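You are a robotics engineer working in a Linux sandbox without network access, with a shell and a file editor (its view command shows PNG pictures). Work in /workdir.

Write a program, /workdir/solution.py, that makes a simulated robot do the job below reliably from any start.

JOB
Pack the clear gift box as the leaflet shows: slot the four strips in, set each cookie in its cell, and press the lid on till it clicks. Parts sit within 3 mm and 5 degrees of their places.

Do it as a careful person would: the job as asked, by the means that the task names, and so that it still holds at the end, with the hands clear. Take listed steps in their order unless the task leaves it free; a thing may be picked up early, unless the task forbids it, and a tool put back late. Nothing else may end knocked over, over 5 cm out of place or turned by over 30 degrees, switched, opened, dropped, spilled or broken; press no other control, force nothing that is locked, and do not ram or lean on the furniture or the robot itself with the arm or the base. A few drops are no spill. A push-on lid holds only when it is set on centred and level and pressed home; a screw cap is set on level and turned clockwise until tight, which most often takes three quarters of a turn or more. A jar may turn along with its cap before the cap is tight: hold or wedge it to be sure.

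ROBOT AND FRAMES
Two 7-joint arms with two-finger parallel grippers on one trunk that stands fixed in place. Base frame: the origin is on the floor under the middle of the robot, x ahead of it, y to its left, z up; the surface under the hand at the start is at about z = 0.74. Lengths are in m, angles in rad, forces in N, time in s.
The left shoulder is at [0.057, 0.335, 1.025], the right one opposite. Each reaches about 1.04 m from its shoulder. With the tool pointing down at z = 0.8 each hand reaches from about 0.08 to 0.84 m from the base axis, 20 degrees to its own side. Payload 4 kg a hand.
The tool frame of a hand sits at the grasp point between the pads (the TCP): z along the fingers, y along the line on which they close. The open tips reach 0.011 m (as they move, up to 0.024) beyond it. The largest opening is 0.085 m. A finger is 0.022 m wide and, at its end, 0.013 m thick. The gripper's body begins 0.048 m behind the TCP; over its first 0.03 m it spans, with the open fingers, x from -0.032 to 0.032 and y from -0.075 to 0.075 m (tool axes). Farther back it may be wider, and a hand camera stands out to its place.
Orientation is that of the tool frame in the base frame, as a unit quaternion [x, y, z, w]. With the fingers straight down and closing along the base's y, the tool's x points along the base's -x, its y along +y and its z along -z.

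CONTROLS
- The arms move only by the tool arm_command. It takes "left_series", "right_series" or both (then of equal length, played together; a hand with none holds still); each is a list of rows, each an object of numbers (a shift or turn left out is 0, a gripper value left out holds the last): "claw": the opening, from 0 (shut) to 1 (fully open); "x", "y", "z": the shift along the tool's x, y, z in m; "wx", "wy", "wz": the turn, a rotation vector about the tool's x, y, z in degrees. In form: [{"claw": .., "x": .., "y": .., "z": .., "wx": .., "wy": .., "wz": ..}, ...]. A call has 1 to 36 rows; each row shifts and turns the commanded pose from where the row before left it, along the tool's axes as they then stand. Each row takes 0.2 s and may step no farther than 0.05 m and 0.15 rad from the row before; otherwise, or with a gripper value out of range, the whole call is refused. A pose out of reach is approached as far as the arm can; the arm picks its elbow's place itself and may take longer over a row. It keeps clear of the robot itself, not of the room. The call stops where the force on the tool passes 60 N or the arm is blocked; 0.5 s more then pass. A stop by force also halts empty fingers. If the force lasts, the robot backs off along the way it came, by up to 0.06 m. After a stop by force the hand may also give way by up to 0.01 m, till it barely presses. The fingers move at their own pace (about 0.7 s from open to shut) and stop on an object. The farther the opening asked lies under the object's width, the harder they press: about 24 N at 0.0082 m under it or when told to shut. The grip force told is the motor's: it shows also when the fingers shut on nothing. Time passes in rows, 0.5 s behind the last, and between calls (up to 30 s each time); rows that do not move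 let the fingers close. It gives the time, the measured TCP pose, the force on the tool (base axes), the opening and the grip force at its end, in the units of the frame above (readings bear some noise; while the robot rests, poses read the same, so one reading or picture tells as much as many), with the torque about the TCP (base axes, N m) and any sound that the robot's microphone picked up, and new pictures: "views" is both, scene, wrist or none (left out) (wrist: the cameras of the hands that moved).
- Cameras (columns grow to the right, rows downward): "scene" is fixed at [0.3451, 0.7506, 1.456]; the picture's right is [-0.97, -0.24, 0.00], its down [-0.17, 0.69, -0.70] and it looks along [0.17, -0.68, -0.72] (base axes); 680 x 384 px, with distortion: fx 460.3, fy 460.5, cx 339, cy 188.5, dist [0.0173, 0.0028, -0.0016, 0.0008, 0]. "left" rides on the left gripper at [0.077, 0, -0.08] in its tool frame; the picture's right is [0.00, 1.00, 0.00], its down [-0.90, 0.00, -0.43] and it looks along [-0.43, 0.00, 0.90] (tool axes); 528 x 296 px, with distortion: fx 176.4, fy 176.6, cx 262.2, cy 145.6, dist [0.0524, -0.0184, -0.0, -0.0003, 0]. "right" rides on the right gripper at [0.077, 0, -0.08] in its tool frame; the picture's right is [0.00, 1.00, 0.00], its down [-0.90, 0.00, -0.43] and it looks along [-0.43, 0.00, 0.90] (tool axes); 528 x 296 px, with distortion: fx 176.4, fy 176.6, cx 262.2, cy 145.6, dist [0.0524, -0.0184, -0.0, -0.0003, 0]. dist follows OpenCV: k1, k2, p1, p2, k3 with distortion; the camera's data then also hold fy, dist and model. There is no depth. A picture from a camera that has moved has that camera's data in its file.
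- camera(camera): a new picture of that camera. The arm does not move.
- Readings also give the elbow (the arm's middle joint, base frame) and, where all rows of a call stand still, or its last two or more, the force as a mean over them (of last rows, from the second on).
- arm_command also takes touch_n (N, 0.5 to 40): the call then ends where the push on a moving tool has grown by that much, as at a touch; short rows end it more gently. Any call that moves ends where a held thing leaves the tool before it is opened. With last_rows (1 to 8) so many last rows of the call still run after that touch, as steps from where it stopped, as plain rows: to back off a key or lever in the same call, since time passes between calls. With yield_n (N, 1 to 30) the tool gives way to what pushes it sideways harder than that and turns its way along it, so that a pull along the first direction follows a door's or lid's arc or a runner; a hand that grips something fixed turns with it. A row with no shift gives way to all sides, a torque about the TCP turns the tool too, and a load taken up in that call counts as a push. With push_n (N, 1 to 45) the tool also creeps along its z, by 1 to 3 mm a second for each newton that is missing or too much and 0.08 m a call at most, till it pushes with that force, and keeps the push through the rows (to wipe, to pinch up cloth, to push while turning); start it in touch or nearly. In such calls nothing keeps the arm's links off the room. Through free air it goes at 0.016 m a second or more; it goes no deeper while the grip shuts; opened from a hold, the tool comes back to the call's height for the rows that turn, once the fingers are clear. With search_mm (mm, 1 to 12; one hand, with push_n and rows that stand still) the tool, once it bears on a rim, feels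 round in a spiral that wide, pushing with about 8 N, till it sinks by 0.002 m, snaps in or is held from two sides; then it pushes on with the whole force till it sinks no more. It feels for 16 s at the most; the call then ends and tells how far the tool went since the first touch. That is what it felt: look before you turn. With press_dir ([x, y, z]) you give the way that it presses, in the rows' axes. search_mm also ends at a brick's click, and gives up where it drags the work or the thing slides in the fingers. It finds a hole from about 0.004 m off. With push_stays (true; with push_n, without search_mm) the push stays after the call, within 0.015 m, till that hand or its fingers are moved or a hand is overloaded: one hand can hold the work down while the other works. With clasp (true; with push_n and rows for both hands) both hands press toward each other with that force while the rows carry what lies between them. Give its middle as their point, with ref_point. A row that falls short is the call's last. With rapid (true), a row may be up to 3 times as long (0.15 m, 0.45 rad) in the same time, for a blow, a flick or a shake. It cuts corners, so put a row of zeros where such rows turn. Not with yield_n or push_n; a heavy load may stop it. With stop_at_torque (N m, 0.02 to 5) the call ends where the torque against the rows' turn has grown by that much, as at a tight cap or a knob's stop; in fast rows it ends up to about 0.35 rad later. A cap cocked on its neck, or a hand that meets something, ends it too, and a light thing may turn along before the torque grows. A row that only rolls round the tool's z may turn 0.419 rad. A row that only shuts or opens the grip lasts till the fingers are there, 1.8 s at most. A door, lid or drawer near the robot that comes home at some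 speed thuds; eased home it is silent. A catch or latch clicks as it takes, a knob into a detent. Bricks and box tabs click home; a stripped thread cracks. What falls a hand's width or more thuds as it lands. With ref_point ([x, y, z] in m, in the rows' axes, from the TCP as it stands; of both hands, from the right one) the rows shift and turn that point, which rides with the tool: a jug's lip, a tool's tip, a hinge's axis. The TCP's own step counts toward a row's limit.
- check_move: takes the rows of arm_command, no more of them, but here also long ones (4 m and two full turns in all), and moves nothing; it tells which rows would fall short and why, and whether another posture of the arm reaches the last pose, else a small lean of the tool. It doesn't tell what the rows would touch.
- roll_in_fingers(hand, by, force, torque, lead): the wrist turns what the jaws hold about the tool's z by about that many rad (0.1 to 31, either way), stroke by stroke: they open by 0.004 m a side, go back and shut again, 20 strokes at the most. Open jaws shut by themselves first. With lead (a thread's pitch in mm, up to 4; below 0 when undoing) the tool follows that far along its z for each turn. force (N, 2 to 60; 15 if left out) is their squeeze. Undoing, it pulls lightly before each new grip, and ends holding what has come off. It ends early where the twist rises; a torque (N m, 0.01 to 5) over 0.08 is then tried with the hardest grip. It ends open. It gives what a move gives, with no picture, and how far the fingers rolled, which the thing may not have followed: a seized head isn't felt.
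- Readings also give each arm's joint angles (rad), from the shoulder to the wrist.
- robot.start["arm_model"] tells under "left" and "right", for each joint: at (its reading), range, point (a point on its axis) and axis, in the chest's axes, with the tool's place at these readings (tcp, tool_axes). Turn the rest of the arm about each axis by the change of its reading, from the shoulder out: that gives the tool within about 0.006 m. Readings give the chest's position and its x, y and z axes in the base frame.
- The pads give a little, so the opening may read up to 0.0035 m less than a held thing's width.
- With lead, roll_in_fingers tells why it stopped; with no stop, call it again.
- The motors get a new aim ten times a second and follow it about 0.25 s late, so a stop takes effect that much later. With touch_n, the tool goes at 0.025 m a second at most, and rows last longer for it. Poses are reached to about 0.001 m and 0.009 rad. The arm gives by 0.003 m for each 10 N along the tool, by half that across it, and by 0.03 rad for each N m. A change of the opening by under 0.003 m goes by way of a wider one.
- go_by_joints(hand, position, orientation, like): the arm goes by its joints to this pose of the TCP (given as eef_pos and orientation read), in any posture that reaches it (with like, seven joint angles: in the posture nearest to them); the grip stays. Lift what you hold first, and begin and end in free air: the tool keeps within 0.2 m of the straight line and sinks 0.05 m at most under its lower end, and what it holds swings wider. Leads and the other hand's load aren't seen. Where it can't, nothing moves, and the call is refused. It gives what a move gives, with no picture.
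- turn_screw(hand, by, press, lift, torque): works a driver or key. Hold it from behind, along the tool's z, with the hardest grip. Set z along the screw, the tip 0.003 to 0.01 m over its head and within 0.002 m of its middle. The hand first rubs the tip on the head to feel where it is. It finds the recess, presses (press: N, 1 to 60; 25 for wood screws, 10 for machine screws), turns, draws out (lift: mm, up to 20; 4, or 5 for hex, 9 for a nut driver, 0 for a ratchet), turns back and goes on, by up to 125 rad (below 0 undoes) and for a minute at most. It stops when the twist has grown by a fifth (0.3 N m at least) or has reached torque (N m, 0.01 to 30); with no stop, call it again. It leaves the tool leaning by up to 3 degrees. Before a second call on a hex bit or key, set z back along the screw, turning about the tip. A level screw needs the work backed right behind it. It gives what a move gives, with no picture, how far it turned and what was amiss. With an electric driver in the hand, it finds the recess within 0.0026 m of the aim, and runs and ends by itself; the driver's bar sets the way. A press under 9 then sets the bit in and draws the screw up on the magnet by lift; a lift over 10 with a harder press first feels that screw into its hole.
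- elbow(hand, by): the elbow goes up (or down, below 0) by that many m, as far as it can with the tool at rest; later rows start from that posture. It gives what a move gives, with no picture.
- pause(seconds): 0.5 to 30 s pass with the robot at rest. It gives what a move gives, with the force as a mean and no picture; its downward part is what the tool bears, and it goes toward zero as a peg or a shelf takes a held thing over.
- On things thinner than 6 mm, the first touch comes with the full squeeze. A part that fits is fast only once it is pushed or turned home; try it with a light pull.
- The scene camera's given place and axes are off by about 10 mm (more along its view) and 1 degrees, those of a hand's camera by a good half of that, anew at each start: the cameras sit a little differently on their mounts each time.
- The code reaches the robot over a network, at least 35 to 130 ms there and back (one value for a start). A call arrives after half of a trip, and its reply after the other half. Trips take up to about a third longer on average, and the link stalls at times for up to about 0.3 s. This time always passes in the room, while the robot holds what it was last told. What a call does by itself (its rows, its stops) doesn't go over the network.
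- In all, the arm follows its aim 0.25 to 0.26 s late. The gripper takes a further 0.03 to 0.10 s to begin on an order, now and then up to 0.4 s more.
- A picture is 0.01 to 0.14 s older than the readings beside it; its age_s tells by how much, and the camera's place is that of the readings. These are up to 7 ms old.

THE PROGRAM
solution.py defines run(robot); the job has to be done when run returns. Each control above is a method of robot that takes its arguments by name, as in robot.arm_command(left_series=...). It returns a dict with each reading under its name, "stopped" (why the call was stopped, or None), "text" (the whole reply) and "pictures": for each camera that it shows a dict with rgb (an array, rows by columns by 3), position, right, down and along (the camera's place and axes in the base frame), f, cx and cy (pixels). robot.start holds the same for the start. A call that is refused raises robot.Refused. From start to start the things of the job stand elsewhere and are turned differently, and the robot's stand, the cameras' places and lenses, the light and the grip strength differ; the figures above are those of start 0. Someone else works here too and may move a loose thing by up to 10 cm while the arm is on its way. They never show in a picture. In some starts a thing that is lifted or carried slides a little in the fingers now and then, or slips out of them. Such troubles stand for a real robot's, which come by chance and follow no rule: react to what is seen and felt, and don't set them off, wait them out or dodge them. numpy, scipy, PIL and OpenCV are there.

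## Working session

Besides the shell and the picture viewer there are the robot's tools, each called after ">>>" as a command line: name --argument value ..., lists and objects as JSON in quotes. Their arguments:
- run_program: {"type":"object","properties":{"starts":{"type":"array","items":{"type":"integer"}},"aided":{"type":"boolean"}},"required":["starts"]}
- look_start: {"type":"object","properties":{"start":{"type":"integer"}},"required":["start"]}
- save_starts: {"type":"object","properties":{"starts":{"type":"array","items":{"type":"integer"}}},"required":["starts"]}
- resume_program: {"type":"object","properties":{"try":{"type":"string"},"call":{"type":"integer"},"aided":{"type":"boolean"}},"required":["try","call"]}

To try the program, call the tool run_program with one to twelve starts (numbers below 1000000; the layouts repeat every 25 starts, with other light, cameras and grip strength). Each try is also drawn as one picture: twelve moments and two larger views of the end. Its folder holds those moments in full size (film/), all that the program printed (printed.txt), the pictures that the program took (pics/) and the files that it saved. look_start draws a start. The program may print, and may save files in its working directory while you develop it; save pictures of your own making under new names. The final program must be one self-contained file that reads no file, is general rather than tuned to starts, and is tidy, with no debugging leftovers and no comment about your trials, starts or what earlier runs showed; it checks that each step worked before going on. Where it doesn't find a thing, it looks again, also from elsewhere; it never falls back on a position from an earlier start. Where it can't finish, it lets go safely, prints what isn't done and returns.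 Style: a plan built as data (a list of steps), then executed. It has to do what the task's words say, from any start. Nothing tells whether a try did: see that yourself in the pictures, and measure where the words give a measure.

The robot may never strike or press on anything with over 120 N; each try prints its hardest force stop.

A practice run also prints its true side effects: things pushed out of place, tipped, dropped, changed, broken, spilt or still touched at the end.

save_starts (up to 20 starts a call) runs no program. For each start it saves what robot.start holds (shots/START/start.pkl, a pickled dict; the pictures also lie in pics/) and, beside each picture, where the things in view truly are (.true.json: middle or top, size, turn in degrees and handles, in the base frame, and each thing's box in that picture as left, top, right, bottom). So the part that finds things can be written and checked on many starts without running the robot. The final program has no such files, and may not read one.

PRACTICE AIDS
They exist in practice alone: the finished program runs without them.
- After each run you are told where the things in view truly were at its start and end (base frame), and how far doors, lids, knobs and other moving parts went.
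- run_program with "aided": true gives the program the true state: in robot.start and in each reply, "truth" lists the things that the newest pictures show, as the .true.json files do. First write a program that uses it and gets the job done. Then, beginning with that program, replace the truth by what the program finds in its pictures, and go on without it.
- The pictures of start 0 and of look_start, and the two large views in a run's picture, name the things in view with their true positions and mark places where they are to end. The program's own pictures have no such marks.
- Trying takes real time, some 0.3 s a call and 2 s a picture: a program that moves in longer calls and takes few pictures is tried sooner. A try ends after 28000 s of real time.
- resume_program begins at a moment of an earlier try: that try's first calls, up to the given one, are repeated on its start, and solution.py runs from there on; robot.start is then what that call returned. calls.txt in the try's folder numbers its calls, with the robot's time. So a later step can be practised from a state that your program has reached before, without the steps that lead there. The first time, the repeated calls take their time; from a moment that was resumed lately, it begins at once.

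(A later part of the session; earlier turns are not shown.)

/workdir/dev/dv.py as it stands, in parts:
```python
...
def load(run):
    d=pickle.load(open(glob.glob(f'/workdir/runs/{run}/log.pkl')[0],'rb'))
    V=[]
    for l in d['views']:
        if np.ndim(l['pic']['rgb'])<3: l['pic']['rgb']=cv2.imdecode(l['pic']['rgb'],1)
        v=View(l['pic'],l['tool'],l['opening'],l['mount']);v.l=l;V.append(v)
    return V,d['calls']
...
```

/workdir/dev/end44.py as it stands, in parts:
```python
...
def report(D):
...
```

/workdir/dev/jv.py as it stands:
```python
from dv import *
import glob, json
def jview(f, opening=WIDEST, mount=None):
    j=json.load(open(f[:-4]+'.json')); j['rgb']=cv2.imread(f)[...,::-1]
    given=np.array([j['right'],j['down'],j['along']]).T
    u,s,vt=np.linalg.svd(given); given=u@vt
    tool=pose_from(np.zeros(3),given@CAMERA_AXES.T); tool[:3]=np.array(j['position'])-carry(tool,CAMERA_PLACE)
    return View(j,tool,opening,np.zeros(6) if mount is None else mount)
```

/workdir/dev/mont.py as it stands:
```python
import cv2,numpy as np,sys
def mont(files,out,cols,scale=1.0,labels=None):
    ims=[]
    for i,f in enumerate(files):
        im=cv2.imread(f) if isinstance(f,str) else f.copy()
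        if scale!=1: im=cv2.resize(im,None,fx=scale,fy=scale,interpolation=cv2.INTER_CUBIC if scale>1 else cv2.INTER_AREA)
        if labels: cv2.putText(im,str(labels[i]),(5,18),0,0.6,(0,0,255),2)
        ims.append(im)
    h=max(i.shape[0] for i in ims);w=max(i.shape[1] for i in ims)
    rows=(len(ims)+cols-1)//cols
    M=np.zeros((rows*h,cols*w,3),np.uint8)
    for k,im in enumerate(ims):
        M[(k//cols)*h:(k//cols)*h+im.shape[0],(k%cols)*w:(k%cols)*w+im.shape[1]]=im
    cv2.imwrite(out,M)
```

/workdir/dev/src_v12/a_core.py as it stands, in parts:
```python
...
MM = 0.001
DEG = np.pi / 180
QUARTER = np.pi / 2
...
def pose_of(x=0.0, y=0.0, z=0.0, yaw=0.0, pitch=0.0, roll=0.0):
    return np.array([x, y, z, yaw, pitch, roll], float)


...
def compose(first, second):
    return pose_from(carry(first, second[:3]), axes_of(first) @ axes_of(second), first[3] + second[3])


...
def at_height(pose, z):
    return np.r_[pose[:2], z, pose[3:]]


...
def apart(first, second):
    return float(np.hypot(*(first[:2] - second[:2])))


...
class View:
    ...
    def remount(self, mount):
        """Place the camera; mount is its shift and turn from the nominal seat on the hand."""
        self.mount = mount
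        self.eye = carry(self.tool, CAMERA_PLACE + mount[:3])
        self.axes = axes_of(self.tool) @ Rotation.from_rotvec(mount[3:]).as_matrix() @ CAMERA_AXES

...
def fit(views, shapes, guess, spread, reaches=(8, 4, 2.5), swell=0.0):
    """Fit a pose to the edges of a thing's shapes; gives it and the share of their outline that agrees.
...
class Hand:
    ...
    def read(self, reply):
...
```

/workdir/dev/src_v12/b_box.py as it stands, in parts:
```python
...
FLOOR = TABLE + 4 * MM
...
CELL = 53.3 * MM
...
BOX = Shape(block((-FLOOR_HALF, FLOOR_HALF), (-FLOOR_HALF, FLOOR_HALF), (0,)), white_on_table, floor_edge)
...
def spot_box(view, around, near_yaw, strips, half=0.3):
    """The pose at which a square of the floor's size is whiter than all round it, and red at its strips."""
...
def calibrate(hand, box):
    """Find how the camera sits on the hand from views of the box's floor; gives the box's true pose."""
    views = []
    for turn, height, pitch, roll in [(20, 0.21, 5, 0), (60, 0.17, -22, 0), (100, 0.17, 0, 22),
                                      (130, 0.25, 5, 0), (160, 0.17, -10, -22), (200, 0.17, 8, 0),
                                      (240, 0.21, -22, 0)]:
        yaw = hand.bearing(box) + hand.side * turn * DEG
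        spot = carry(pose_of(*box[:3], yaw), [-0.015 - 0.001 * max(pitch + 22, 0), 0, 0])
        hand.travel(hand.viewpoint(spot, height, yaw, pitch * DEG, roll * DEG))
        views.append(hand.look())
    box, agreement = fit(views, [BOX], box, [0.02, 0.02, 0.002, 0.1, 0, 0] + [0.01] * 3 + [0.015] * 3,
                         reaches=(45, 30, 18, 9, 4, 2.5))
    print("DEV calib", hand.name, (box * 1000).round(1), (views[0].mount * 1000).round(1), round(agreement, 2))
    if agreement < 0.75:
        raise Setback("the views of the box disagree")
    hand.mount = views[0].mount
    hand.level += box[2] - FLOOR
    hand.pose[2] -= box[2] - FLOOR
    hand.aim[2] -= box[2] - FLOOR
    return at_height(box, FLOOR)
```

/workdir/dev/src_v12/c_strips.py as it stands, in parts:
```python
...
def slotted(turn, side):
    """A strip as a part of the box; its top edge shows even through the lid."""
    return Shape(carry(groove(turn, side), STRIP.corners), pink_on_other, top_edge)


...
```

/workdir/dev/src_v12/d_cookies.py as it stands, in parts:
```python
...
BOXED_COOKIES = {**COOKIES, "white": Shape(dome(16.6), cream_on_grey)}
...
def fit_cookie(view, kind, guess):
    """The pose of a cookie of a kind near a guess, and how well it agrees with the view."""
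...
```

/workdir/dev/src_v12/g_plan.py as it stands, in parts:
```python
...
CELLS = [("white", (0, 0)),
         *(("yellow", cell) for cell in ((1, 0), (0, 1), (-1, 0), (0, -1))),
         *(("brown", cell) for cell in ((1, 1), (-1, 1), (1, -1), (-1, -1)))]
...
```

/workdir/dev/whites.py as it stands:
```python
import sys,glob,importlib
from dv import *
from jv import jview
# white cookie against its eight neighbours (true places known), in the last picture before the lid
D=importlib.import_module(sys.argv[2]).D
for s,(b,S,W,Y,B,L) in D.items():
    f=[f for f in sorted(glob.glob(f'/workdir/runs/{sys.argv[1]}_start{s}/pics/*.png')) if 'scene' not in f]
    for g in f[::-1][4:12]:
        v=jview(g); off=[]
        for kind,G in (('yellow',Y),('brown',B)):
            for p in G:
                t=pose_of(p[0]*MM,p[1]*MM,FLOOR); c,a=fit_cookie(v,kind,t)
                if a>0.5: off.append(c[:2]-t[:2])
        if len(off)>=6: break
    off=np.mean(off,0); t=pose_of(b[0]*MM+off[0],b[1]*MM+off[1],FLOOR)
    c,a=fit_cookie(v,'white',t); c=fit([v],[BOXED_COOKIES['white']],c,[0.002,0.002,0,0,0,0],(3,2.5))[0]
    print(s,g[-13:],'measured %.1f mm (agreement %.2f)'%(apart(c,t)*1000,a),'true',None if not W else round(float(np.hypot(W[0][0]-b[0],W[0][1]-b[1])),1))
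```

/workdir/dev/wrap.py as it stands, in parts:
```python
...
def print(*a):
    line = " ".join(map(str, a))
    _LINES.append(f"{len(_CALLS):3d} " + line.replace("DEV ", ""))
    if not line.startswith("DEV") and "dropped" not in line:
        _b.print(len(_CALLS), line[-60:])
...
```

```bash
cd /workdir/dev; cat > end45.py <<'EOF'
from end44 import report
D={
512:((364,136,-91),[(338,136,-90),(390,135,-90),(364,162,179),(364,109,179)],[],[(311,136),(417,135),(364,189),(363,83)],[(417,82),(311,189),(417,190),(310,83)],(364,136,787,180)),
513:((534,195,-97),[(508,198,-96),(561,192,-96),(537,222,-6),(532,169,-7)],[(534,195)],[(528,142),(540,249),(482,201),(588,189)],[(476,149),(581,136),(488,253),(593,243)],(534,195,787,-97)),
514:((470,27,-93),[(444,29,-93),(497,26,-93),(472,54,-3),(468,0,-3)],[],[(474,80),(466,-27),(523,26),(417,31)],[(520,-29),(414,-22),(526,77),(420,84)],(470,27,787,87)),
515:((465,101,-102),[(439,106,-102),(491,95,-102),(470,127,-12),(459,75,-12)],[(465,100)],[(477,152),(414,110),(517,89),(454,49)],[(506,37),(528,141),(401,60),(425,164)],(465,101,787,168)),
516:((505,125,174),[(479,128,-96),(532,122,-96),(508,151,174),(502,99,174)],[(505,125)],[(510,179),(558,120),(453,130),(500,73)],[(446,78),(562,174),(553,67),(457,183)],(505,125,787,174)),
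517:((550,76,177),[(523,78,-93),(576,75,-93),(551,103,-3),(548,50,-3)],[(550,76)],[(547,23),(554,129),(496,79),(604,74)],[(494,27),(600,20),(499,133),(607,127)],(550,76,787,-93)),
518:((376,83,-95),[(349,85,-95),(402,81,-95),(378,109,-5),(374,56,-5)],[],[(427,79),(323,88),(379,137),(371,30)],[(432,130),(327,141),(318,34),(424,25)],(376,83,787,175)),
519:((513,195,-85),[(487,193,-85),(540,197,-85),(511,221,-175),(515,169,-175)],[(512,195)],[(508,249),(567,200),(517,143),(460,191)],[(570,148),(456,245),(560,252),(464,138)],(513,195,787,5)),
520:((427,83,-111),[(403,92,-111),(452,73,-111),(437,107,-21),(417,58,-21)],[],[(477,63),(408,33),(447,133),(378,103)],[(495,113),(397,152),(457,14),(358,52)],(427,83,787,-111)),
521:((530,26,-86),[(503,23,-86),(556,27,-86),(528,52,-176),(532,-1,-176)],[(530,26)],[(476,22),(526,78),(532,-27),(583,29)],[(579,83),(586,-24),(480,-32),(473,74)],(530,26,787,94)),
523:((419,121,-93),[(393,122,-93),(446,119,-93),(421,147,177),(417,94,177)],[(420,120)],[(472,117),(367,123),(423,175),(416,67)],[(475,171),(369,177),(470,66),(363,71)],(419,121,787,177)),
}
if __name__=='__main__': report(D)
EOF
python end45.py; python whites.py 045 end45; head -c 1500 ../runs/045_start513/calls.txt; echo; grep -n -i "touch" ../runs/045_start513/calls.txt | head -20 | cut -c1-260; ls ../runs/045_start522/pics | tail -12
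```

```text
512 strips 0.8 mm 1 deg | cookies n=8 right cells True max 2.0 mm | lid 0.0 mm z 787 1 deg
513 strips 1.3 mm 1 deg | cookies n=9 right cells True max 1.6 mm | lid 0.0 mm z 787 0 deg
514 strips 0.8 mm 0 deg | cookies n=8 right cells True max 1.8 mm | lid 0.0 mm z 787 0 deg
515 strips 0.5 mm 0 deg | cookies n=9 right cells True max 2.4 mm | lid 0.0 mm z 787 0 deg
516 strips 0.6 mm 0 deg | cookies n=9 right cells True max 2.2 mm | lid 0.0 mm z 787 0 deg
517 strips 0.8 mm 0 deg | cookies n=9 right cells True max 1.4 mm | lid 0.0 mm z 787 0 deg
518 strips 0.6 mm 0 deg | cookies n=8 right cells True max 2.3 mm | lid 0.0 mm z 787 0 deg
519 strips 0.6 mm 0 deg | cookies n=9 right cells True max 1.7 mm | lid 0.0 mm z 787 0 deg
520 strips 1.0 mm 0 deg | cookies n=8 right cells True max 1.2 mm | lid 0.0 mm z 787 0 deg
521 strips 1.2 mm 0 deg | cookies n=9 right cells True max 1.7 mm | lid 0.0 mm z 787 0 deg
523 strips 0.8 mm 0 deg | cookies n=9 right cells True max 1.5 mm | lid 0.0 mm z 787 0 deg
512 /323_left.png measured 1.1 mm (agreement 1.00) true None
513 /333_left.png measured 1.0 mm (agreement 1.00) true 0.0
514 /303_left.png measured 0.2 mm (agreement 1.00) true None
515 /318_left.png measured 1.6 mm (agreement 0.88) true 1.0
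516 /329_left.png measured 0.2 mm (agreement 1.00) true 0.0
517 /314_left.png measured 0.4 mm (agreement 0.92) true 0.0
518 /315_left.png measured 1.9 mm (agreement 0.90) true None
519 /325_left.png measured 0.3 mm (agreement 0.92) true 1.0
520 /302_left.png measured 2.1 mm (agreement 0.90) true None
521 /348_left.png measured 1.0 mm (agreement 0.95) true 0.0
523 /371_left.png measured 2.1 mm (agreement 0.90) true 1.4
1 3.7 s go_by_joints
2 4.5 s arm_command
3 7.5 s arm_command
4 20.2 s go_by_joints
5 21.0 s arm_command
6 24.1 s arm_command
7 29.0 s arm_command
8 29.1 s camera
9 32.2 s arm_command
10 32.2 s camera
11 37.7 s arm_command
12 37.7 s camera
13 41.1 s arm_command
14 41.1 s camera
15 44.5 s arm_command
16 44.5 s camera
17 47.5 s arm_command
18 47.5 s camera
19 50.8 s arm_command
20 50.8 s camera
21 54.2 s arm_command
22 54.2 s camera
23 57.5 s arm_command
24 57.6 s camera
25 64.2 s arm_command
26 67.6 s arm_command
27 67.6 s camera
28 72.2 s arm_command
29 72.3 s camera
30 75.6 s arm_command
31 75.7 s camera
32 79.0 s arm_command
33 79.1 s camera
34 82.0 s arm_command
35 82.1 s camera
36 85.2 s arm_command
37 85.3 s camera
38 88.7 s arm_command
39 88.7 s camera
40 91.9 s arm_command
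41 91.9 s camera
42 95.5 s arm_command
43 95.5 s camera
44 103.1 s arm_command
45 103.1 s camera
46 107.8 s arm_command
47 107.8 s camera
48 110.8 s arm_command
49 112.0 s arm_command
50 114.3 s arm_command
51 117.1 s arm_command
52 117.1 s camera
53 119.8 s arm_command
54 119.9 s camera
55 121.9 s arm_command
56 127.1 s arm_command
57 131.6 s arm_command
58 132.5 s arm_command
59 134.9 s arm_command
60 137.0 s arm_command
61 141.2 s arm_command
62 143.5 s arm_command
63 145.9 s arm_command
64 145.9 s camera
65 146.9 s arm_command
66 149.4 s arm_command
67 153.6 s arm_command
68 155.9 s arm_command
69 158.3 s arm_command
70 158.4 s camera
71 159.4 s arm_command
72 162.0 s arm_command
73 166.3 s arm_co
365_right.json
365_right.png
369_left.json
369_left.png
371_left.json
371_left.png
373_left.json
373_left.png
378_left.json
378_left.png
385_left.json
385_left.png
```

View /workdir/runs/045_start522/film.png

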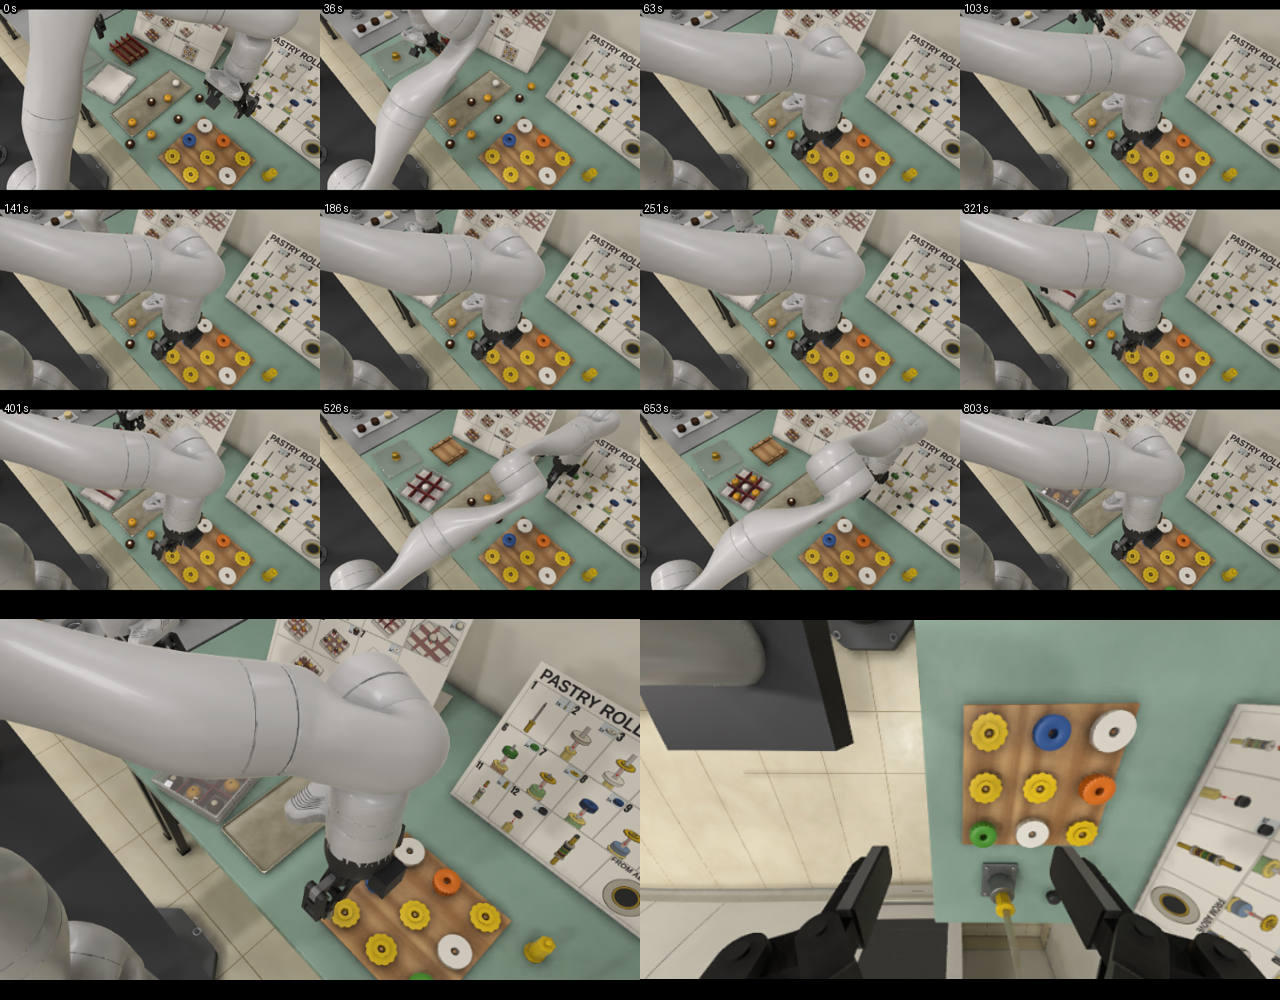

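```bash
cd /workdir/dev; cat > p522.py <<'EOF'
from dv import *
from jv import jview
import glob
R='/workdir/runs/045_start522/pics/'
S=[slotted(t,s) for t in (QUARTER,0.0) for s in (1,-1)]
v=jview(R+'371_left.png'); fs=sorted(glob.glob(R+'*.png'))
for n in ('369_left','371_left'):
    v=jview(R+n+'.png'); box=spot_box(v,v.eye,15*DEG,S)
    if box is None: print(n,None); continue
    box=fit([v],[BOX,*S],box,[.01,.01,.01,.1,.02,.02])[0]
    print(n,'box',box[:3].round(4),round(box[3]/DEG,1))
    for kind,cell in CELLS:
        seat=compose(box,pose_of(*np.array(cell)*CELL)); c,a=fit_cookie(v,kind,seat)
        c=fit([v],[BOXED_COOKIES[kind]],c,[0.002,0.002,0,0,0,0],(3,2.5))[0]
        print('  ',kind,cell,'%.1f mm  %.2f'%(apart(c,seat)*1000,a))
ims=[cv2.imread(R+n+'.png') for n in ('369_left','385_left')]
R2='/workdir/runs/045_start513/pics/'
print([f[-12:] for f in sorted(glob.glob(R2+'*.png'))][22:34])
f=sorted(glob.glob(R2+'*.png'))
g=[x for x in f if 60<int(x.split('/')[-1][:3])<80 and 'left' in x][:2]
cv2.imwrite('m1.png',np.vstack([np.hstack(ims),np.hstack([cv2.imread(x) for x in g])])); print(g)
EOF
python p522.py; cat wrap.py
```

```text
369_left box [ 0.407  -0.0287  0.7443] 14.2
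   white (0, 0) 0.8 mm  0.77
   yellow (1, 0) 1.1 mm  1.00
   yellow (0, 1) 0.6 mm  1.00
   yellow (-1, 0) 0.9 mm  1.00
   yellow (0, -1) 1.2 mm  0.96
   brown (1, 1) 0.6 mm  1.00
   brown (-1, 1) 1.0 mm  1.00
   brown (1, -1) 1.1 mm  1.00
   brown (-1, -1) 1.2 mm  1.00
371_left None
['060_left.png', '067_left.png', '069_left.png', '082_left.png', '089_left.png', '095_left.png', '098_left.png', '104_left.png', '106_left.png', '117_left.png', '119_left.png', '125_left.png']
['/workdir/runs/045_start513/pics/067_left.png', '/workdir/runs/045_start513/pics/069_left.png']


# ---- development wrapper: logs every call and view
import pickle as _pickle, traceback as _traceback, builtins as _b
np.set_printoptions(precision=4, suppress=True, linewidth=200)
_run = run
_VIEWS, _CALLS, _LINES = [], [], []
def print(*a):
    line = " ".join(map(str, a))
    _LINES.append(f"{len(_CALLS):3d} " + line.replace("DEV ", ""))
    if not line.startswith("DEV") and "dropped" not in line:
        _b.print(len(_CALLS), line[-60:])
_look = Hand.look
def _logged_look(self):
    view = _look(self)
    rep = _CALLS[-1][2]
    _VIEWS.append(dict(n=len(_CALLS), hand=self.name, tool=view.tool.copy(), opening=view.opening, mount=view.mount.copy(),
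                       pic=rep["pictures"][self.name], truth=rep.get("truth"),
                       where=[f.name for f in _traceback.extract_stack()[-6:-1]]))
    return view
Hand.look = _logged_look
class _Robot:
    def __init__(self, robot):
        self._robot, self.start, self.Refused = robot, robot.start, robot.Refused
    def __getattr__(self, name):
        def call(**kw):
            rep = getattr(self._robot, name)(**kw)
            _CALLS.append((name, kw, rep))
            if rep.get("heard"): print("DEV HEARD", rep["heard"])
            return rep
        return call
def run(robot):
    try:
        _run(_Robot(robot))
    finally:
        open("dev.txt", "w").write("\n".join(_LINES) + "\n")
        for v in _VIEWS: v["pic"] = dict(v["pic"], rgb=cv2.imencode(".png", np.uint8(v["pic"]["rgb"]))[1])
        _pickle.dump(dict(views=_VIEWS, calls=[(n, k, {a: b for a, b in r.items() if a != "pictures"}) for n, k, r in _CALLS]), open("log.pkl", "wb"))
```

View /workdir/dev/m1.png

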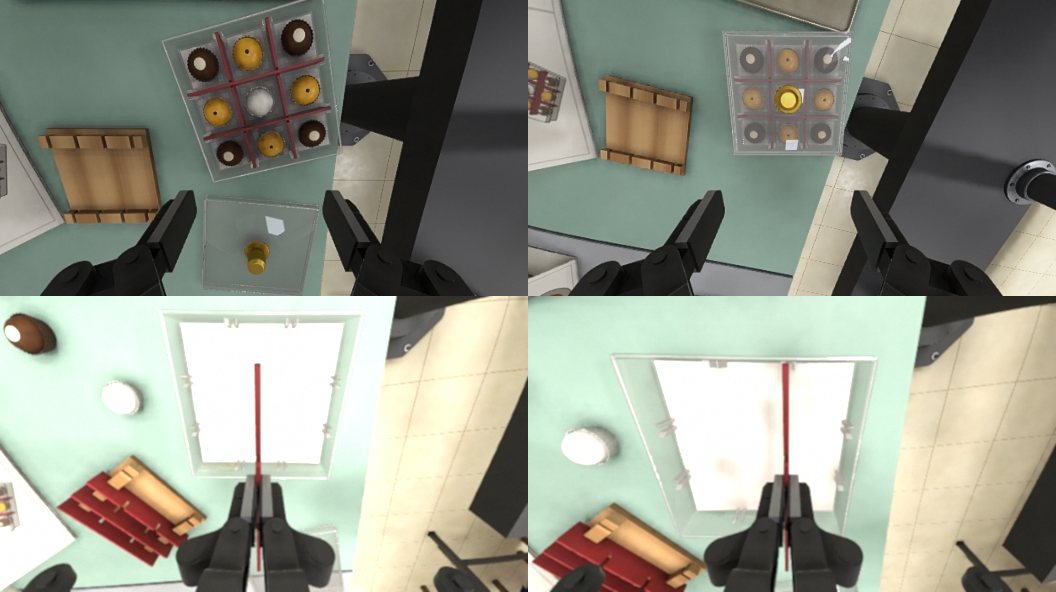

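```bash
cd /workdir/dev; cat src/*.py wrap.py > ../solution.py; grep -n "DEV" src/*.py | cut -c1-170 | head -50
```

```text
src/a_core.py:288:        self.force = np.array(reply[self.name + "_wrist_force"])  # DEV
src/a_core.py:374:            print("DEV short", np.round((self.pose - targets[-1])[:3] * 1000, 1))
src/a_core.py:406:        print("DEV grip", name, f(compose(inverse(self.aim), pose)), self.opening, self.force)
src/a_core.py:427:        print("DEV slide", f(np.r_[way[:2], np.zeros(4)])[:2], round(gap * 1000, 1), self.stopped is not None)
src/a_core.py:431:            print("DEV slid", f(self.pose - pressed), self.force, self.stopped)
src/b_box.py:54:    print("DEV spot", round(best[0], 2), len(outline(view, BOX, pose)[0]), round(agreement, 2))
src/b_box.py:68:    print("DEV box", np.round((pose - guess)[:4] * 1000, 1), *[round(item[1], 2) for item in fits], round(agreement, 2))
src/b_box.py:84:    print("DEV calib", hand.name, (box * 1000).round(1), (views[0].mount * 1000).round(1), round(agreement, 2))
src/c_strips.py:140:        print("DEV bar", f(slab), round(agreement, 2))
src/f_packer.py:10:def f(p): return np.r_[(p[:3]*1000).round(1),(p[3:]/DEG).round(1)]  # DEV
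src/f_packer.py:95:        print("DEV stands", f(box - self.box)[[0, 1, 3]], round(agreement, 2))
src/f_packer.py:118:        print("DEV strip", f(strip), round(agreement, 2))
src/f_packer.py:168:        print("DEV room", *verdicts, SLAB_GRASPS[grasp], taken[grasp].round(2), taken.mean(0).round(2))
src/f_packer.py:261:        print("DEV held", f(compose(inverse(view.tool), strip)), round(agreement, 2))
src/f_packer.py:271:            print("DEV entry", f(hand.pose - home), hand.stopped is not None)
src/f_packer.py:274:                print("DEV home", f(hand.pose - home), hand.force)
src/f_packer.py:308:        print("DEV pressed", round(gap * 1000, 1), hand.force)
src/f_packer.py:328:        print("DEV sightings", spot, {k[0]: [f(c)[:2].round().astype(int).tolist() for c, a in v] for k, v in self.sightings.items()})
src/f_packer.py:342:                    print("DEV cookie", kind, hand.name, f(cookie)[:2], round(fit_cookie(view, kind, cookie)[1], 2))
src/f_packer.py:364:        print("DEV hover", round(pitch / DEG), round(min(choices)[0], 3), f(again - cookie)[:2], round(agreement, 2))
src/f_packer.py:391:        print("DEV drop", cell, round((pose[2] - FLOOR) * 1000), f(hand.pose - pose), hand.stopped is not None)
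src/f_packer.py:402:            print("DEV landed", cell, f(cookie - self.seat(cell))[:2], round(agreement, 2))
src/f_packer.py:437:        print("DEV lid", f(lid), f(knob - lid)[:2], round(agreement, 2))
src/f_packer.py:444:        print("DEV held", f(compose(inverse(view.tool), lid)), round(agreement, 2))
src/f_packer.py:458:        print("DEV lid touch", f(hand.pose - home), hand.heard)
src/f_packer.py:463:            print("DEV lid press", force, f(hand.pose - home), hand.force, hand.heard)
src/f_packer.py:473:        print("DEV shut", f(knob - self.box)[:2], round(agreement, 2))
src/g_plan.py:48:        print("DEV done", steps[0].title)
```

>>> run_program --starts '[513]' --aided true

```text
start 513: the program ran to its end; ended at 666 s after 295 calls; force stops 0; side effects: none; picture: runs/046_start513/film.png
truly, at the start (base frame, m): clear gift box middle [0.533, 0.197, 0.758], turned -97.0 degrees; red divider strip middle [0.685, 0.312, 0.76], turned -61.0 degrees; red divider strip middle [0.714, 0.328, 0.76], turned -61.0 degrees; red divider strip middle [0.743, 0.344, 0.76], turned -61.0 degrees; red divider strip middle [0.772, 0.36, 0.76], turned -61.0 degrees; white sugar cookie middle [0.68, 0.172, 0.753], turned 41.0 degrees; yellow pineapple cookie middle [0.532, 0.041, 0.757], turned 162.0 degrees; yellow pineapple cookie middle [0.641, -0.155, 0.753], turned 5.0 degrees; yellow pineapple cookie middle [0.522, -0.137, 0.753], turned -165.0 degrees; yellow pineapple cookie middle [0.694, -0.139, 0.753], turned 96.0 degrees; brown cocoa cookie middle [0.453, -0.114, 0.753], turned -118.0 degrees; brown cocoa cookie middle [0.832, -0.093, 0.753], turned 104.0 degrees; brown cocoa cookie middle [0.637, 0.005, 0.757], turned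 -32.0 degrees; brown cocoa cookie middle [0.742, 0.105, 0.753], turned 3.0 degrees; clear square lid middle [0.512, 0.498, 0.76], turned -83.0 degrees; yellow fluted disc middle [0.497, -0.231, 0.761], turned -90.0 degrees
truly, at the end (base frame, m): clear gift box middle [0.534, 0.196, 0.758], turned -96.0 degrees; red divider strip middle [0.508, 0.199, 0.756], turned -97.0 degrees; red divider strip middle [0.561, 0.193, 0.756], turned -97.0 degrees; red divider strip middle [0.538, 0.222, 0.756], turned -6.0 degrees; red divider strip middle [0.531, 0.17, 0.756], turned -7.0 degrees; white sugar cookie middle [0.535, 0.196, 0.757], turned 40.0 degrees; yellow pineapple cookie middle [0.529, 0.143, 0.757], turned -138.0 degrees; yellow pineapple cookie middle [0.539, 0.249, 0.757], turned 6.0 degrees; yellow pineapple cookie middle [0.481, 0.201, 0.757], turned -168.0 degrees; yellow pineapple cookie middle [0.587, 0.191, 0.757], turned -52.0 degrees; brown cocoa cookie middle [0.476, 0.149, 0.757], turned -121.0 degrees; brown cocoa cookie middle [0.581, 0.138, 0.757], turned 104.0 degrees; brown cocoa cookie middle [0.487, 0.254, 0.757], turned -30.0 degrees; brown cocoa cookie middle [0.592, 0.244, 0.757], turned 1.0 degrees; clear square lid middle [0.534, 0.196, 0.787], turned -97.0 degrees; green dotted ring middle [0.497, -0.403, 0.765], turned -90.0 degrees
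295 The box is packed and shut.
```

```bash
cd /workdir/dev; cp final_v12.py ../solution.py; grep -E "calib|pressed|home|entry" ../runs/046_start513/dev.txt | head -30; echo; cat ../runs/04[23]_start*/dev.txt | grep pressed | awk '{print $3}' | sort -n | tr '\n' ' '; echo; cat > q.py <<'EOF'
from dv import *
V,C=load('046_start513')
for i in range(56,63):
    n,k,r=C[i]
    print(i+1,n,{a:(len(b) if isinstance(b,list) else b) for a,b in k.items()},r['time'],np.round(r['left_eef_pos'],4),r['left_wrist_force'],r['stopped'])
EOF
python q.py
```

```text
 24 calib right [ 532.9  197.   743.6 -123.7   -0.     0. ] [ 0.9 -3.9  6.1 -1.6 -1.   4.5] 0.98
 41 calib left [ 532.9  196.8  746.  -121.1   -0.     0. ] [-2.3  2.6 -3.8 -3.3  7.8  5.2] 0.97
 56 entry [-0.1 -0.1 26.7 -0.2  0.1 -0.1] False
 57 home [-0.8 -0.   0.3 -0.1  0.1 -0.1] [ 0.1 -0.1  0.7]
 61 pressed -2.3 [0.  0.2 1.4]
 74 entry [ 0.1 -0.4 26.8  0.   0.2  0. ] False
 75 home [ 0.2 -0.5  0.4  0.   0.2  0. ] [0.3 0.  0.8]
 79 pressed -2.4 [0.1 0.8 3.4]
 92 entry [ 0.  -1.  26.6 -0.   0.1 -0.2] False
 93 home [ 0.8 -0.4 -0.2 -0.   0.  -0.2] [0.5 0.4 0.6]
 97 pressed -2.2 [-0.4  0.6  4.2]
110 entry [ 0.2 -0.  26.2 -0.3 -0.1  0.2] False
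111 home [ 0.1  0.6 -0.2  0.2 -0.   0.1] [-0.2  0.8  0.2]
115 pressed -2.1 [-1.1  0.7  4.1]

-0.4 -0.4 -0.3 -0.2 0.0 0.1 0.1 0.1 0.1 0.1 0.1 0.1 0.2 0.2 0.2 0.2 0.2 0.2 0.2 0.2 0.2 0.2 0.2 0.2 0.2 0.3 0.3 0.3 0.3 0.3 0.3 0.3 0.3 0.3 0.3 0.3 0.3 0.3 0.3 0.4 0.4 0.4 0.4 0.4 0.4 0.4 0.4 0.4 0.4 0.4 0.4 0.4 0.4 0.4 0.4 0.4 0.4 0.5 0.5 0.5 0.5 0.5 0.5 0.5 0.5 0.5 0.5 0.5 0.6 0.6 0.6 0.6 0.6 0.6 0.7 0.7 0.7 0.7 0.7 0.7 0.7 0.7 0.7 0.7 0.7 0.7 0.7 0.7 0.8 0.8 0.8 0.8 0.8 0.8 0.9 0.9 
57 arm_command {'left_series': 27, 'touch_n': 4} 130.8 [0.5061 0.1992 0.7794] [0.1, -0.1, 0.7] stopped in row 20 (left hand): the force on the tool changed by as much as was asked; the commanded pose now lies on the row's line, as far along as the tool got
58 arm_command {'left_series': 1} 131.7 [0.5061 0.1992 0.7794] [0.4, 0.5, -0.3] None
59 arm_command {'left_series': 9} 134.1 [0.5067 0.1986 0.8359] [0.6, 0.1, 0.4] None
60 arm_command {'left_series': 8} 136.2 [0.5004 0.2004 0.8069] [-0.6, 0.4, -0.5] None
61 arm_command {'left_series': 18, 'touch_n': 5} 140.3 [0.5011 0.2006 0.7914] [0.0, 0.2, 1.4] stopped in row 18 (left hand): the force on the tool changed by as much as was asked; the commanded pose now lies on the row's line, as far along as the tool got
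62 arm_command {'left_series': 16} 144.1 [0.7039 0.3229 0.8794] [0.3, -0.2, -0.3] NoneTraceback (most recent call last):
  File "/workdir/dev/q.py", line 5, in <module>
    print(i+1,n,{a:(len(b) if isinstance(b,list) else b) for a,b in k.items()},r['time'],np.round(r['left_eef_pos'],4),r['left_wrist_force'],r['stopped'])
                                                                               ~^^^^^^^^
KeyError: 'time'
```

```bash
cd /workdir/dev; cat dv.py; cat > cal.py <<'EOF'
from dv import *
import glob,re,copy
runs=[r.split('/')[-1] for r in sorted(glob.glob('/workdir/runs/04[236]_start*'))]
for run in runs:
    V,C=load(run)
    txt=open(f'/workdir/runs/{run}/dev.txt').read()
    gap=np.mean([float(x) for x in re.findall(r'pressed (\S+)',txt)])
    out=[]
    for hand in ('left','right'):
        vs=[v for v in V if v.info['hand']==hand and v.info['where'][-1]=='calibrate'][-7:]
        T=[t for v in vs for t in (v.info['truth'] or []) if 'gift box' in t['name']][0]
        box=pose_of(*T['centre'][:2],FLOOR,T['yaw']*DEG)
        res=[]
        for sw in (0,1.0):
            for v in vs: v.remount(np.zeros(6))
            b,a=fit(vs,[BOX],box,[0.02,0.02,0.002,0.1,0,0]+[0.01]*3+[0.015]*3,reaches=(45,30,18,9,4,2.5),swell=sw)
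            res.append('%5.1f mz %5.1f a %.2f'%((b[2]-FLOOR)*1000,vs[0].mount[2]*1000,a))
        sat=np.mean([(v.rgb.min(2)>250).mean() for v in vs])
        out.append(hand[0]+' '+' | '.join(res)+' sat %.2f'%sat)
    print(run[-8:],'gap %5.1f'%gap,'  '.join(out),flush=True)
EOF
python cal.py
```

```text
import sys,glob,pickle,time
src=''.join(open(f).read() for f in sorted(glob.glob('/workdir/dev/src/*.py')))
import builtins,os
def print(*a,**k):
    if os.environ.get('V') or not (a and isinstance(a[0],str) and a[0].startswith('DEV')): builtins.print(*a,**k)
exec(compile(src,'src','exec'))
from mont import mont
np.set_printoptions(precision=4,suppress=True,linewidth=200)
def oldview(l,mount=np.zeros(6)):
    pic=l['pic'];given=np.array([pic['right'],pic['down'],pic['along']]).T
    tool=pose_from(l['p'],given@CAMERA_AXES.T)
    tool[:3]=pic['position']-axes_of(tool)@CAMERA_PLACE
    return View(pic,tool,l['w'],mount)
def oldmount(y):
    return np.r_[CAMERA_AXES@y[:3],CAMERA_AXES@y[3:6]]
def bgr(v): return np.uint8(np.clip(v.rgb[:,:,::-1],0,255)).copy()
def draw(v,shape,pose,k=2,reach=2.5,im=None):
    if im is None: im=cv2.resize(bgr(v),None,fx=k,fy=k,interpolation=cv2.INTER_CUBIC)
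    _,px,n=outline(v,shape,pose)
    for p in px: cv2.circle(im,tuple(int(round(a)) for a in (p+.5)*k-.5),0 if k<4 else 1,(255,0,255),-1)
    if reach:
        for p in find_edges(v,shape,pose,reach)[1]: cv2.circle(im,tuple(int(round(a)) for a in (p+.5)*k-.5),0 if k<4 else 1,(255,255,0),-1)
    return im
def load(run):
    d=pickle.load(open(glob.glob(f'/workdir/runs/{run}/log.pkl')[0],'rb'))
    V=[]
    for l in d['views']:
        if np.ndim(l['pic']['rgb'])<3: l['pic']['rgb']=cv2.imdecode(l['pic']['rgb'],1)
        v=View(l['pic'],l['tool'],l['opening'],l['mount']);v.l=l;V.append(v)
    return V,d['calls']
def f(p): return np.r_[(p[:3]*1000).round(1),(p[3:]/DEG).round(2)]
def calls(C,a,b,hand='left'):
    prev=None
    for i,(n,k,r) in enumerate(C):
        if hand+'_eef_pos' not in r: 
            if a<=i+1<=b: print(i+1,n)
            continue
        R=Rotation.from_quat(r[hand+'_orientation']).as_matrix();p=np.array(r[hand+'_eef_pos'])
        if a<=i+1<=b and prev is not None:
            q,Q=prev[0].copy(),prev[1].copy()
            for row in k.get(hand+'_series',[]):
                q=q+Q@[row.get(c,0) for c in 'xyz'];Q=Q@Rotation.from_rotvec(np.radians([row.get(c,0) for c in('wx','wy','wz')])).as_matrix()
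            print(i+1,n,len(k.get(hand+'_series',[])),'t',r['time'],'p',(p*1000).round(1),'asked',((q-prev[0])*1000).round(1),'err',((p-q)*1000).round(1),np.degrees(Rotation.from_matrix(R@Q.T).as_rotvec()).round(2),'F',r[hand+'_wrist_force'],r[hand+'_wrist_torque'],r[hand+'_grip_width'],(r['stopped'] or '')[:40])
        prev=p,R
def moves(C,skip=0.0015):
    """print whenever a truth entry appears at a place not seen before"""
    seen={}
    for i,(n,k,r) in enumerate(C):
        for t in r.get('truth') or []:
            c=np.array(t['centre']);L=seen.setdefault(t['name'],[])
            if not any(np.linalg.norm(c-o)<skip for o in L):
                if i>8 and any(w in t['name'] for w in('cookie','strip','box','lid')): print(i+1,t['name'][:12],t['centre'],t['yaw'],t['tilt'],end=' | ')
                L.append(c)
    print()Traceback (most recent call last):
  File "/workdir/dev/cal.py", line 10, in <module>
    vs=[v for v in V if v.info['hand']==hand and v.info['where'][-1]=='calibrate'][-7:]
                        ^^^^^^
AttributeError: 'View' object has no attribute 'info'
```

```bash
cd /workdir/dev; sed -i 's/v\.info/v.l/g' cal.py; python cal.py
```

```text
start107 gap   0.8 l  -0.9 mz -12.7 a 0.99 |  -0.8 mz -12.7 a 0.99 sat 0.00  r  -0.5 mz  -5.6 a 0.99 |  -0.0 mz  -5.5 a 0.99 sat 0.00
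start113 gap   0.6 l  -0.6 mz   9.1 a 0.99 |  -0.5 mz   9.1 a 0.99 sat 0.00  r  -0.5 mz  -0.2 a 0.98 |   0.2 mz   0.0 a 0.99 sat 0.00Traceback (most recent call last):
  File "/workdir/dev/cal.py", line 11, in <module>
    T=[t for v in vs for t in (v.l['truth'] or []) if 'gift box' in t['name']][0]
      ~~~~~~~~~~~~~~~~~~~~~~~~~~~~~~~~~~~~~~~~~~~~~~~~~~~~~~~~~~~~~~~~~~~~~~~~^^^
IndexError: list index out of range
```

```bash
cd /workdir/dev; python - <<'EOF'
s=open('cal.py').read()
a=s.index("        T=[t for v"); b=s.index("        res=[]")
s=s[:a]+"""        m=re.findall(r'calib '+hand+r' \\[([^\\]]*)\\]',txt)[-1]; box=at_height(np.array(m.split(),float)*MM,FLOOR)+pose_of(0.002,-0.002)
"""+s[b:]
open('cal.py','w').write(s)
EOF
python cal.py
```

```text
start107 gap   0.8 l  -0.9 mz -12.7 a 0.99 |  -0.8 mz -12.7 a 0.99 sat 0.00  r  -0.5 mz  -5.6 a 0.99 |  -0.0 mz  -5.5 a 0.99 sat 0.00
start113 gap   0.6 l  -0.6 mz   9.1 a 0.99 |  -0.5 mz   9.1 a 0.99 sat 0.00  r  -0.5 mz  -0.2 a 0.98 |   0.2 mz   0.0 a 0.99 sat 0.00
start114 gap   0.2 l  -0.2 mz  -0.2 a 0.99 |  -0.1 mz  -0.2 a 0.99 sat 0.00  r  -0.1 mz   0.5 a 0.98 |   0.0 mz   0.5 a 0.97 sat 0.00
start128 gap   0.2 l  -0.3 mz  -5.1 a 1.00 |  -0.0 mz  -5.1 a 0.99 sat 0.00  r  -0.1 mz   8.1 a 0.98 |  -0.2 mz   8.1 a 0.98 sat 0.01
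start130 gap   0.4 l  -0.5 mz  -2.4 a 0.99 |  -0.6 mz  -2.4 a 0.99 sat 0.00  r  -0.5 mz -11.8 a 0.98 |  -0.4 mz -11.8 a 0.98 sat 0.00
start131 gap   0.2 l  -0.4 mz  -2.9 a 0.99 |  -0.2 mz  -2.9 a 0.99 sat 0.00  r  -0.2 mz  -0.1 a 0.98 |  -0.4 mz  -0.1 a 0.98 sat 0.00
start139 gap   0.3 l  -0.4 mz   7.6 a 0.99 |  -0.3 mz   7.6 a 0.99 sat 0.00  r  -0.2 mz   0.5 a 0.98 |  -0.5 mz   0.4 a 0.98 sat 0.00
start148 gap   0.4 l  -0.5 mz   6.1 a 0.99 |  -0.4 mz   6.1 a 0.99 sat 0.00  r  -0.0 mz  10.0 a 0.98 |  -0.1 mz  10.0 a 0.98 sat 0.00
start149 gap   0.4 l  -0.4 mz  -2.8 a 0.98 |  -0.7 mz  -2.9 a 0.99 sat 0.00  r  -0.6 mz  10.3 a 0.98 |  -0.4 mz  10.3 a 0.98 sat 0.00
start153 gap   0.3 l  -0.4 mz   0.8 a 0.99 |  -0.8 mz   0.7 a 0.99 sat 0.00  r   0.2 mz  -1.1 a 0.98 |   0.2 mz  -1.1 a 0.98 sat 0.01
start155 gap   0.5 l  -0.6 mz   5.1 a 0.99 |  -0.1 mz   5.2 a 0.99 sat 0.00  r   0.1 mz   3.3 a 0.99 |  -0.1 mz   3.3 a 0.99 sat 0.00
start164 gap   0.8 l  -0.8 mz  -5.0 a 0.99 |  -0.6 mz  -5.0 a 0.99 sat 0.00  r  -0.4 mz   2.5 a 0.98 |  -0.4 mz   2.5 a 0.98 sat 0.00
start112 gap   0.1 l  -0.2 mz   5.0 a 0.99 |  -0.0 mz   5.1 a 0.99 sat 0.00  r  -0.7 mz  14.1 a 0.98 |  -0.4 mz  14.1 a 0.98 sat 0.00
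start115 gap  -0.3 l   0.2 mz   1.0 a 0.98 |  -0.2 mz   0.9 a 0.98 sat 0.00  r  -0.4 mz   2.3 a 0.99 |  -0.2 mz   2.3 a 0.99 sat 0.00
start116 gap   0.6 l  -0.5 mz  -3.0 a 0.98 |  -0.4 mz  -3.0 a 0.98 sat 0.00  r   0.1 mz   7.1 a 0.86 |   0.1 mz   7.1 a 0.86 sat 0.00
start117 gap   0.7 l  -0.6 mz  -6.0 a 0.98 |  -0.2 mz  -5.8 a 0.98 sat 0.00  r  -0.4 mz   4.6 a 0.98 |  -0.4 mz   4.6 a 0.98 sat 0.00
start118 gap   0.3 l  -0.3 mz  -0.9 a 0.99 |  -0.1 mz  -0.9 a 0.99 sat 0.00  r  -0.4 mz  -7.3 a 0.98 |  -0.6 mz  -7.3 a 0.98 sat 0.00
start119 gap   0.7 l  -0.9 mz   1.5 a 0.99 |  -0.9 mz   1.5 a 0.99 sat 0.00  r  -0.3 mz  11.5 a 0.98 |   0.0 mz  11.6 a 0.98 sat 0.00
start121 gap   0.6 l  -0.6 mz  -6.3 a 0.99 |   0.1 mz  -6.1 a 0.99 sat 0.00  r   0.1 mz   2.5 a 0.99 |  -0.4 mz   2.4 a 0.99 sat 0.00
start122 gap   0.3 l  -0.4 mz   0.4 a 1.00 |  -0.1 mz   0.5 a 0.99 sat 0.00  r  -0.4 mz   8.8 a 0.84 |   0.5 mz   9.0 a 0.84 sat 0.00
start127 gap   0.7 l  -0.7 mz   3.0 a 0.98 |  -0.6 mz   3.0 a 0.98 sat 0.00  r  -0.1 mz   3.9 a 0.99 |  -0.1 mz   3.9 a 0.99 sat 0.00
start133 gap   0.4 l  -0.4 mz   3.0 a 1.00 |  -0.5 mz   3.0 a 1.00 sat 0.00  r  -0.5 mz  -6.8 a 0.99 |  -0.2 mz  -6.8 a 0.99 sat 0.00
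start134 gap   0.1 l  -0.2 mz   6.0 a 0.99 |  -0.4 mz   5.9 a 1.00 sat 0.01  r  -0.1 mz   9.6 a 0.98 |  -0.0 mz   9.6 a 0.98 sat 0.00
start138 gap   0.4 l  -0.4 mz   1.2 a 0.99 |  -0.4 mz   1.2 a 0.99 sat 0.02  r  -0.1 mz  -5.3 a 0.99 |   0.3 mz  -5.2 a 0.99 sat 0.00
start513 gap  -2.2 l   2.0 mz  -3.8 a 0.97 |   0.5 mz  -4.1 a 0.97 sat 0.19  r  -0.4 mz   6.1 a 0.98 |   0.1 mz   6.3 a 0.98 sat 0.00
```

```bash
cd /workdir/dev; python - <<'EOF'
s=open('src/b_box.py').read()
old="reaches=(45, 30, 18, 9, 4, 2.5))"
assert s.count(old)==1
open('src/b_box.py','w').write(s.replace(old,"reaches=(45, 30, 18, 9, 4, 2.5), swell=1.3)"))
EOF
ls ../shots | wc -l; ls ../shots | tr '\n' ' '; ls ../shots/$(ls ../shots | head -1) ../shots/$(ls ../shots | head -1)/pics
```

```text
40
0 1 10 11 12 13 14 15 16 17 18 19 2 20 21 22 23 24 25 26 27 28 29 3 30 31 32 33 34 35 36 37 38 39 4 5 6 7 8 9 ../shots/0:
pics
start.pkl

../shots/0/pics:
000_left.json
000_left.png
000_left.true.json
000_right.json
000_right.png
000_right.true.json
000_scene.json
000_scene.png
000_scene.true.json
```

>>> save_starts --starts '[170,171,172,173,174,175,176,177,178,179,180,181,182,183,184,185,186,187,188,189]'

```text
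shots/170: start.pkl, pics/000_scene.true.json, pics/000_right.true.json, pics/000_left.true.json
shots/171: start.pkl, pics/000_scene.true.json, pics/000_right.true.json, pics/000_left.true.json
shots/172: start.pkl, pics/000_scene.true.json, pics/000_right.true.json, pics/000_left.true.json
shots/173: start.pkl, 
shots/174: start.pkl, 
shots/175: start.pkl, pics/000_scene.true.json, pics/000_right.true.json, pics/000_left.true.json
shots/176: start.pkl, pics/000_scene.true.json, pics/000_right.true.json, pics/000_left.true.json
shots/177: start.pkl, pics/000_scene.true.json, pics/000_right.true.json, pics/000_left.true.json
shots/178: start.pkl, 
shots/179: start.pkl, pics/000_scene.true.json, pics/000_right.true.json, pics/000_left.true.json
shots/180: start.pkl, 
shots/181: start.pkl, 
shots/182: start.pkl, pics/000_scene.true.json, pics/000_right.true.json, pics/000_left.true.json
shots/183: start.pkl, pics/000_scene.true.json, pics/000_right.true.json, pics/000_left.true.json
shots/184: start.pkl, pics/000_scene.true.json, pics/000_right.true.json, pics/000_left.true.json
shots/185: start.pkl, pics/000_scene.true.json, pics/000_right.true.json, pics/000_left.true.json
shots/186: start.pkl, pics/000_scene.true.json, pics/000_right.true.json, pics/000_left.true.json
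shots/187: start.pkl, pics/000_scene.true.json, pics/000_right.true.json, pics/000_left.true.json
shots/188: start.pkl, pics/000_scene.true.json, pics/000_right.true.json, pics/000_left.true.json
shots/189: start.pkl, 
```

>>> save_starts --starts '[190,191,192,193,194,195,196,197,198,199,200,201,202,203,204,205,206,207,208,209]'

```text
shots/190: start.pkl, pics/000_scene.true.json, pics/000_right.true.json, pics/000_left.true.json
shots/191: start.pkl, pics/000_scene.true.json, pics/000_right.true.json, pics/000_left.true.json
shots/192: start.pkl, pics/000_scene.true.json, pics/000_right.true.json, pics/000_left.true.json
shots/193: start.pkl, pics/000_scene.true.json, pics/000_right.true.json, pics/000_left.true.json
shots/194: start.pkl, pics/000_scene.true.json, pics/000_right.true.json, pics/000_left.true.json
shots/195: start.pkl, pics/000_scene.true.json, pics/000_right.true.json, pics/000_left.true.json
shots/196: start.pkl, pics/000_scene.true.json, pics/000_right.true.json, pics/000_left.true.json
shots/197: start.pkl, pics/000_scene.true.json, pics/000_right.true.json, pics/000_left.true.json
shots/198: start.pkl, 
shots/199: start.pkl, 
shots/200: start.pkl, pics/000_scene.true.json, pics/000_right.true.json, pics/000_left.true.json
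shots/201: start.pkl, pics/000_scene.true.json, pics/000_right.true.json, pics/000_left.true.json
shots/202: start.pkl, pics/000_scene.true.json, pics/000_right.true.json, pics/000_left.true.json
shots/203: start.pkl, 
shots/204: start.pkl, pics/000_scene.true.json, pics/000_right.true.json, pics/000_left.true.json
shots/205: start.pkl, 
shots/206: start.pkl, 
shots/207: start.pkl, pics/000_scene.true.json, pics/000_right.true.json, pics/000_left.true.json
shots/208: start.pkl, pics/000_scene.true.json, pics/000_right.true.json, pics/000_left.true.json
shots/209: start.pkl, pics/000_scene.true.json, pics/000_right.true.json, pics/000_left.true.json
```

>>> save_starts --starts '[210,211,212,213,214,215,216,217,218,219,220,221,222,223,224,225,226,227,228,229]'

```text
shots/210: start.pkl, pics/000_scene.true.json, pics/000_right.true.json, pics/000_left.true.json
shots/211: start.pkl, pics/000_scene.true.json, pics/000_right.true.json, pics/000_left.true.json
shots/212: start.pkl, pics/000_scene.true.json, pics/000_right.true.json, pics/000_left.true.json
shots/213: start.pkl, pics/000_scene.true.json, pics/000_right.true.json, pics/000_left.true.json
shots/214: start.pkl, 
shots/215: start.pkl, pics/000_scene.true.json, pics/000_right.true.json, pics/000_left.true.json
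shots/216: start.pkl, pics/000_scene.true.json, pics/000_right.true.json, pics/000_left.true.json
shots/217: start.pkl, pics/000_scene.true.json, pics/000_right.true.json, pics/000_left.true.json
shots/218: start.pkl, pics/000_scene.true.json, pics/000_right.true.json, pics/000_left.true.json
shots/219: start.pkl, pics/000_scene.true.json, pics/000_right.true.json, pics/000_left.true.json
shots/220: start.pkl, pics/000_scene.true.json, pics/000_right.true.json, pics/000_left.true.json
shots/221: start.pkl, pics/000_scene.true.json, pics/000_right.true.json, pics/000_left.true.json
shots/222: start.pkl, pics/000_scene.true.json, pics/000_right.true.json, pics/000_left.true.json
shots/223: start.pkl, 
shots/224: start.pkl, 
shots/225: start.pkl, pics/000_scene.true.json, pics/000_right.true.json, pics/000_left.true.json
shots/226: start.pkl, pics/000_scene.true.json, pics/000_right.true.json, pics/000_left.true.json
shots/227: start.pkl, pics/000_scene.true.json, pics/000_right.true.json, pics/000_left.true.json
shots/228: start.pkl, 
shots/229: start.pkl, pics/000_scene.true.json, pics/000_right.true.json, pics/000_left.true.json
```

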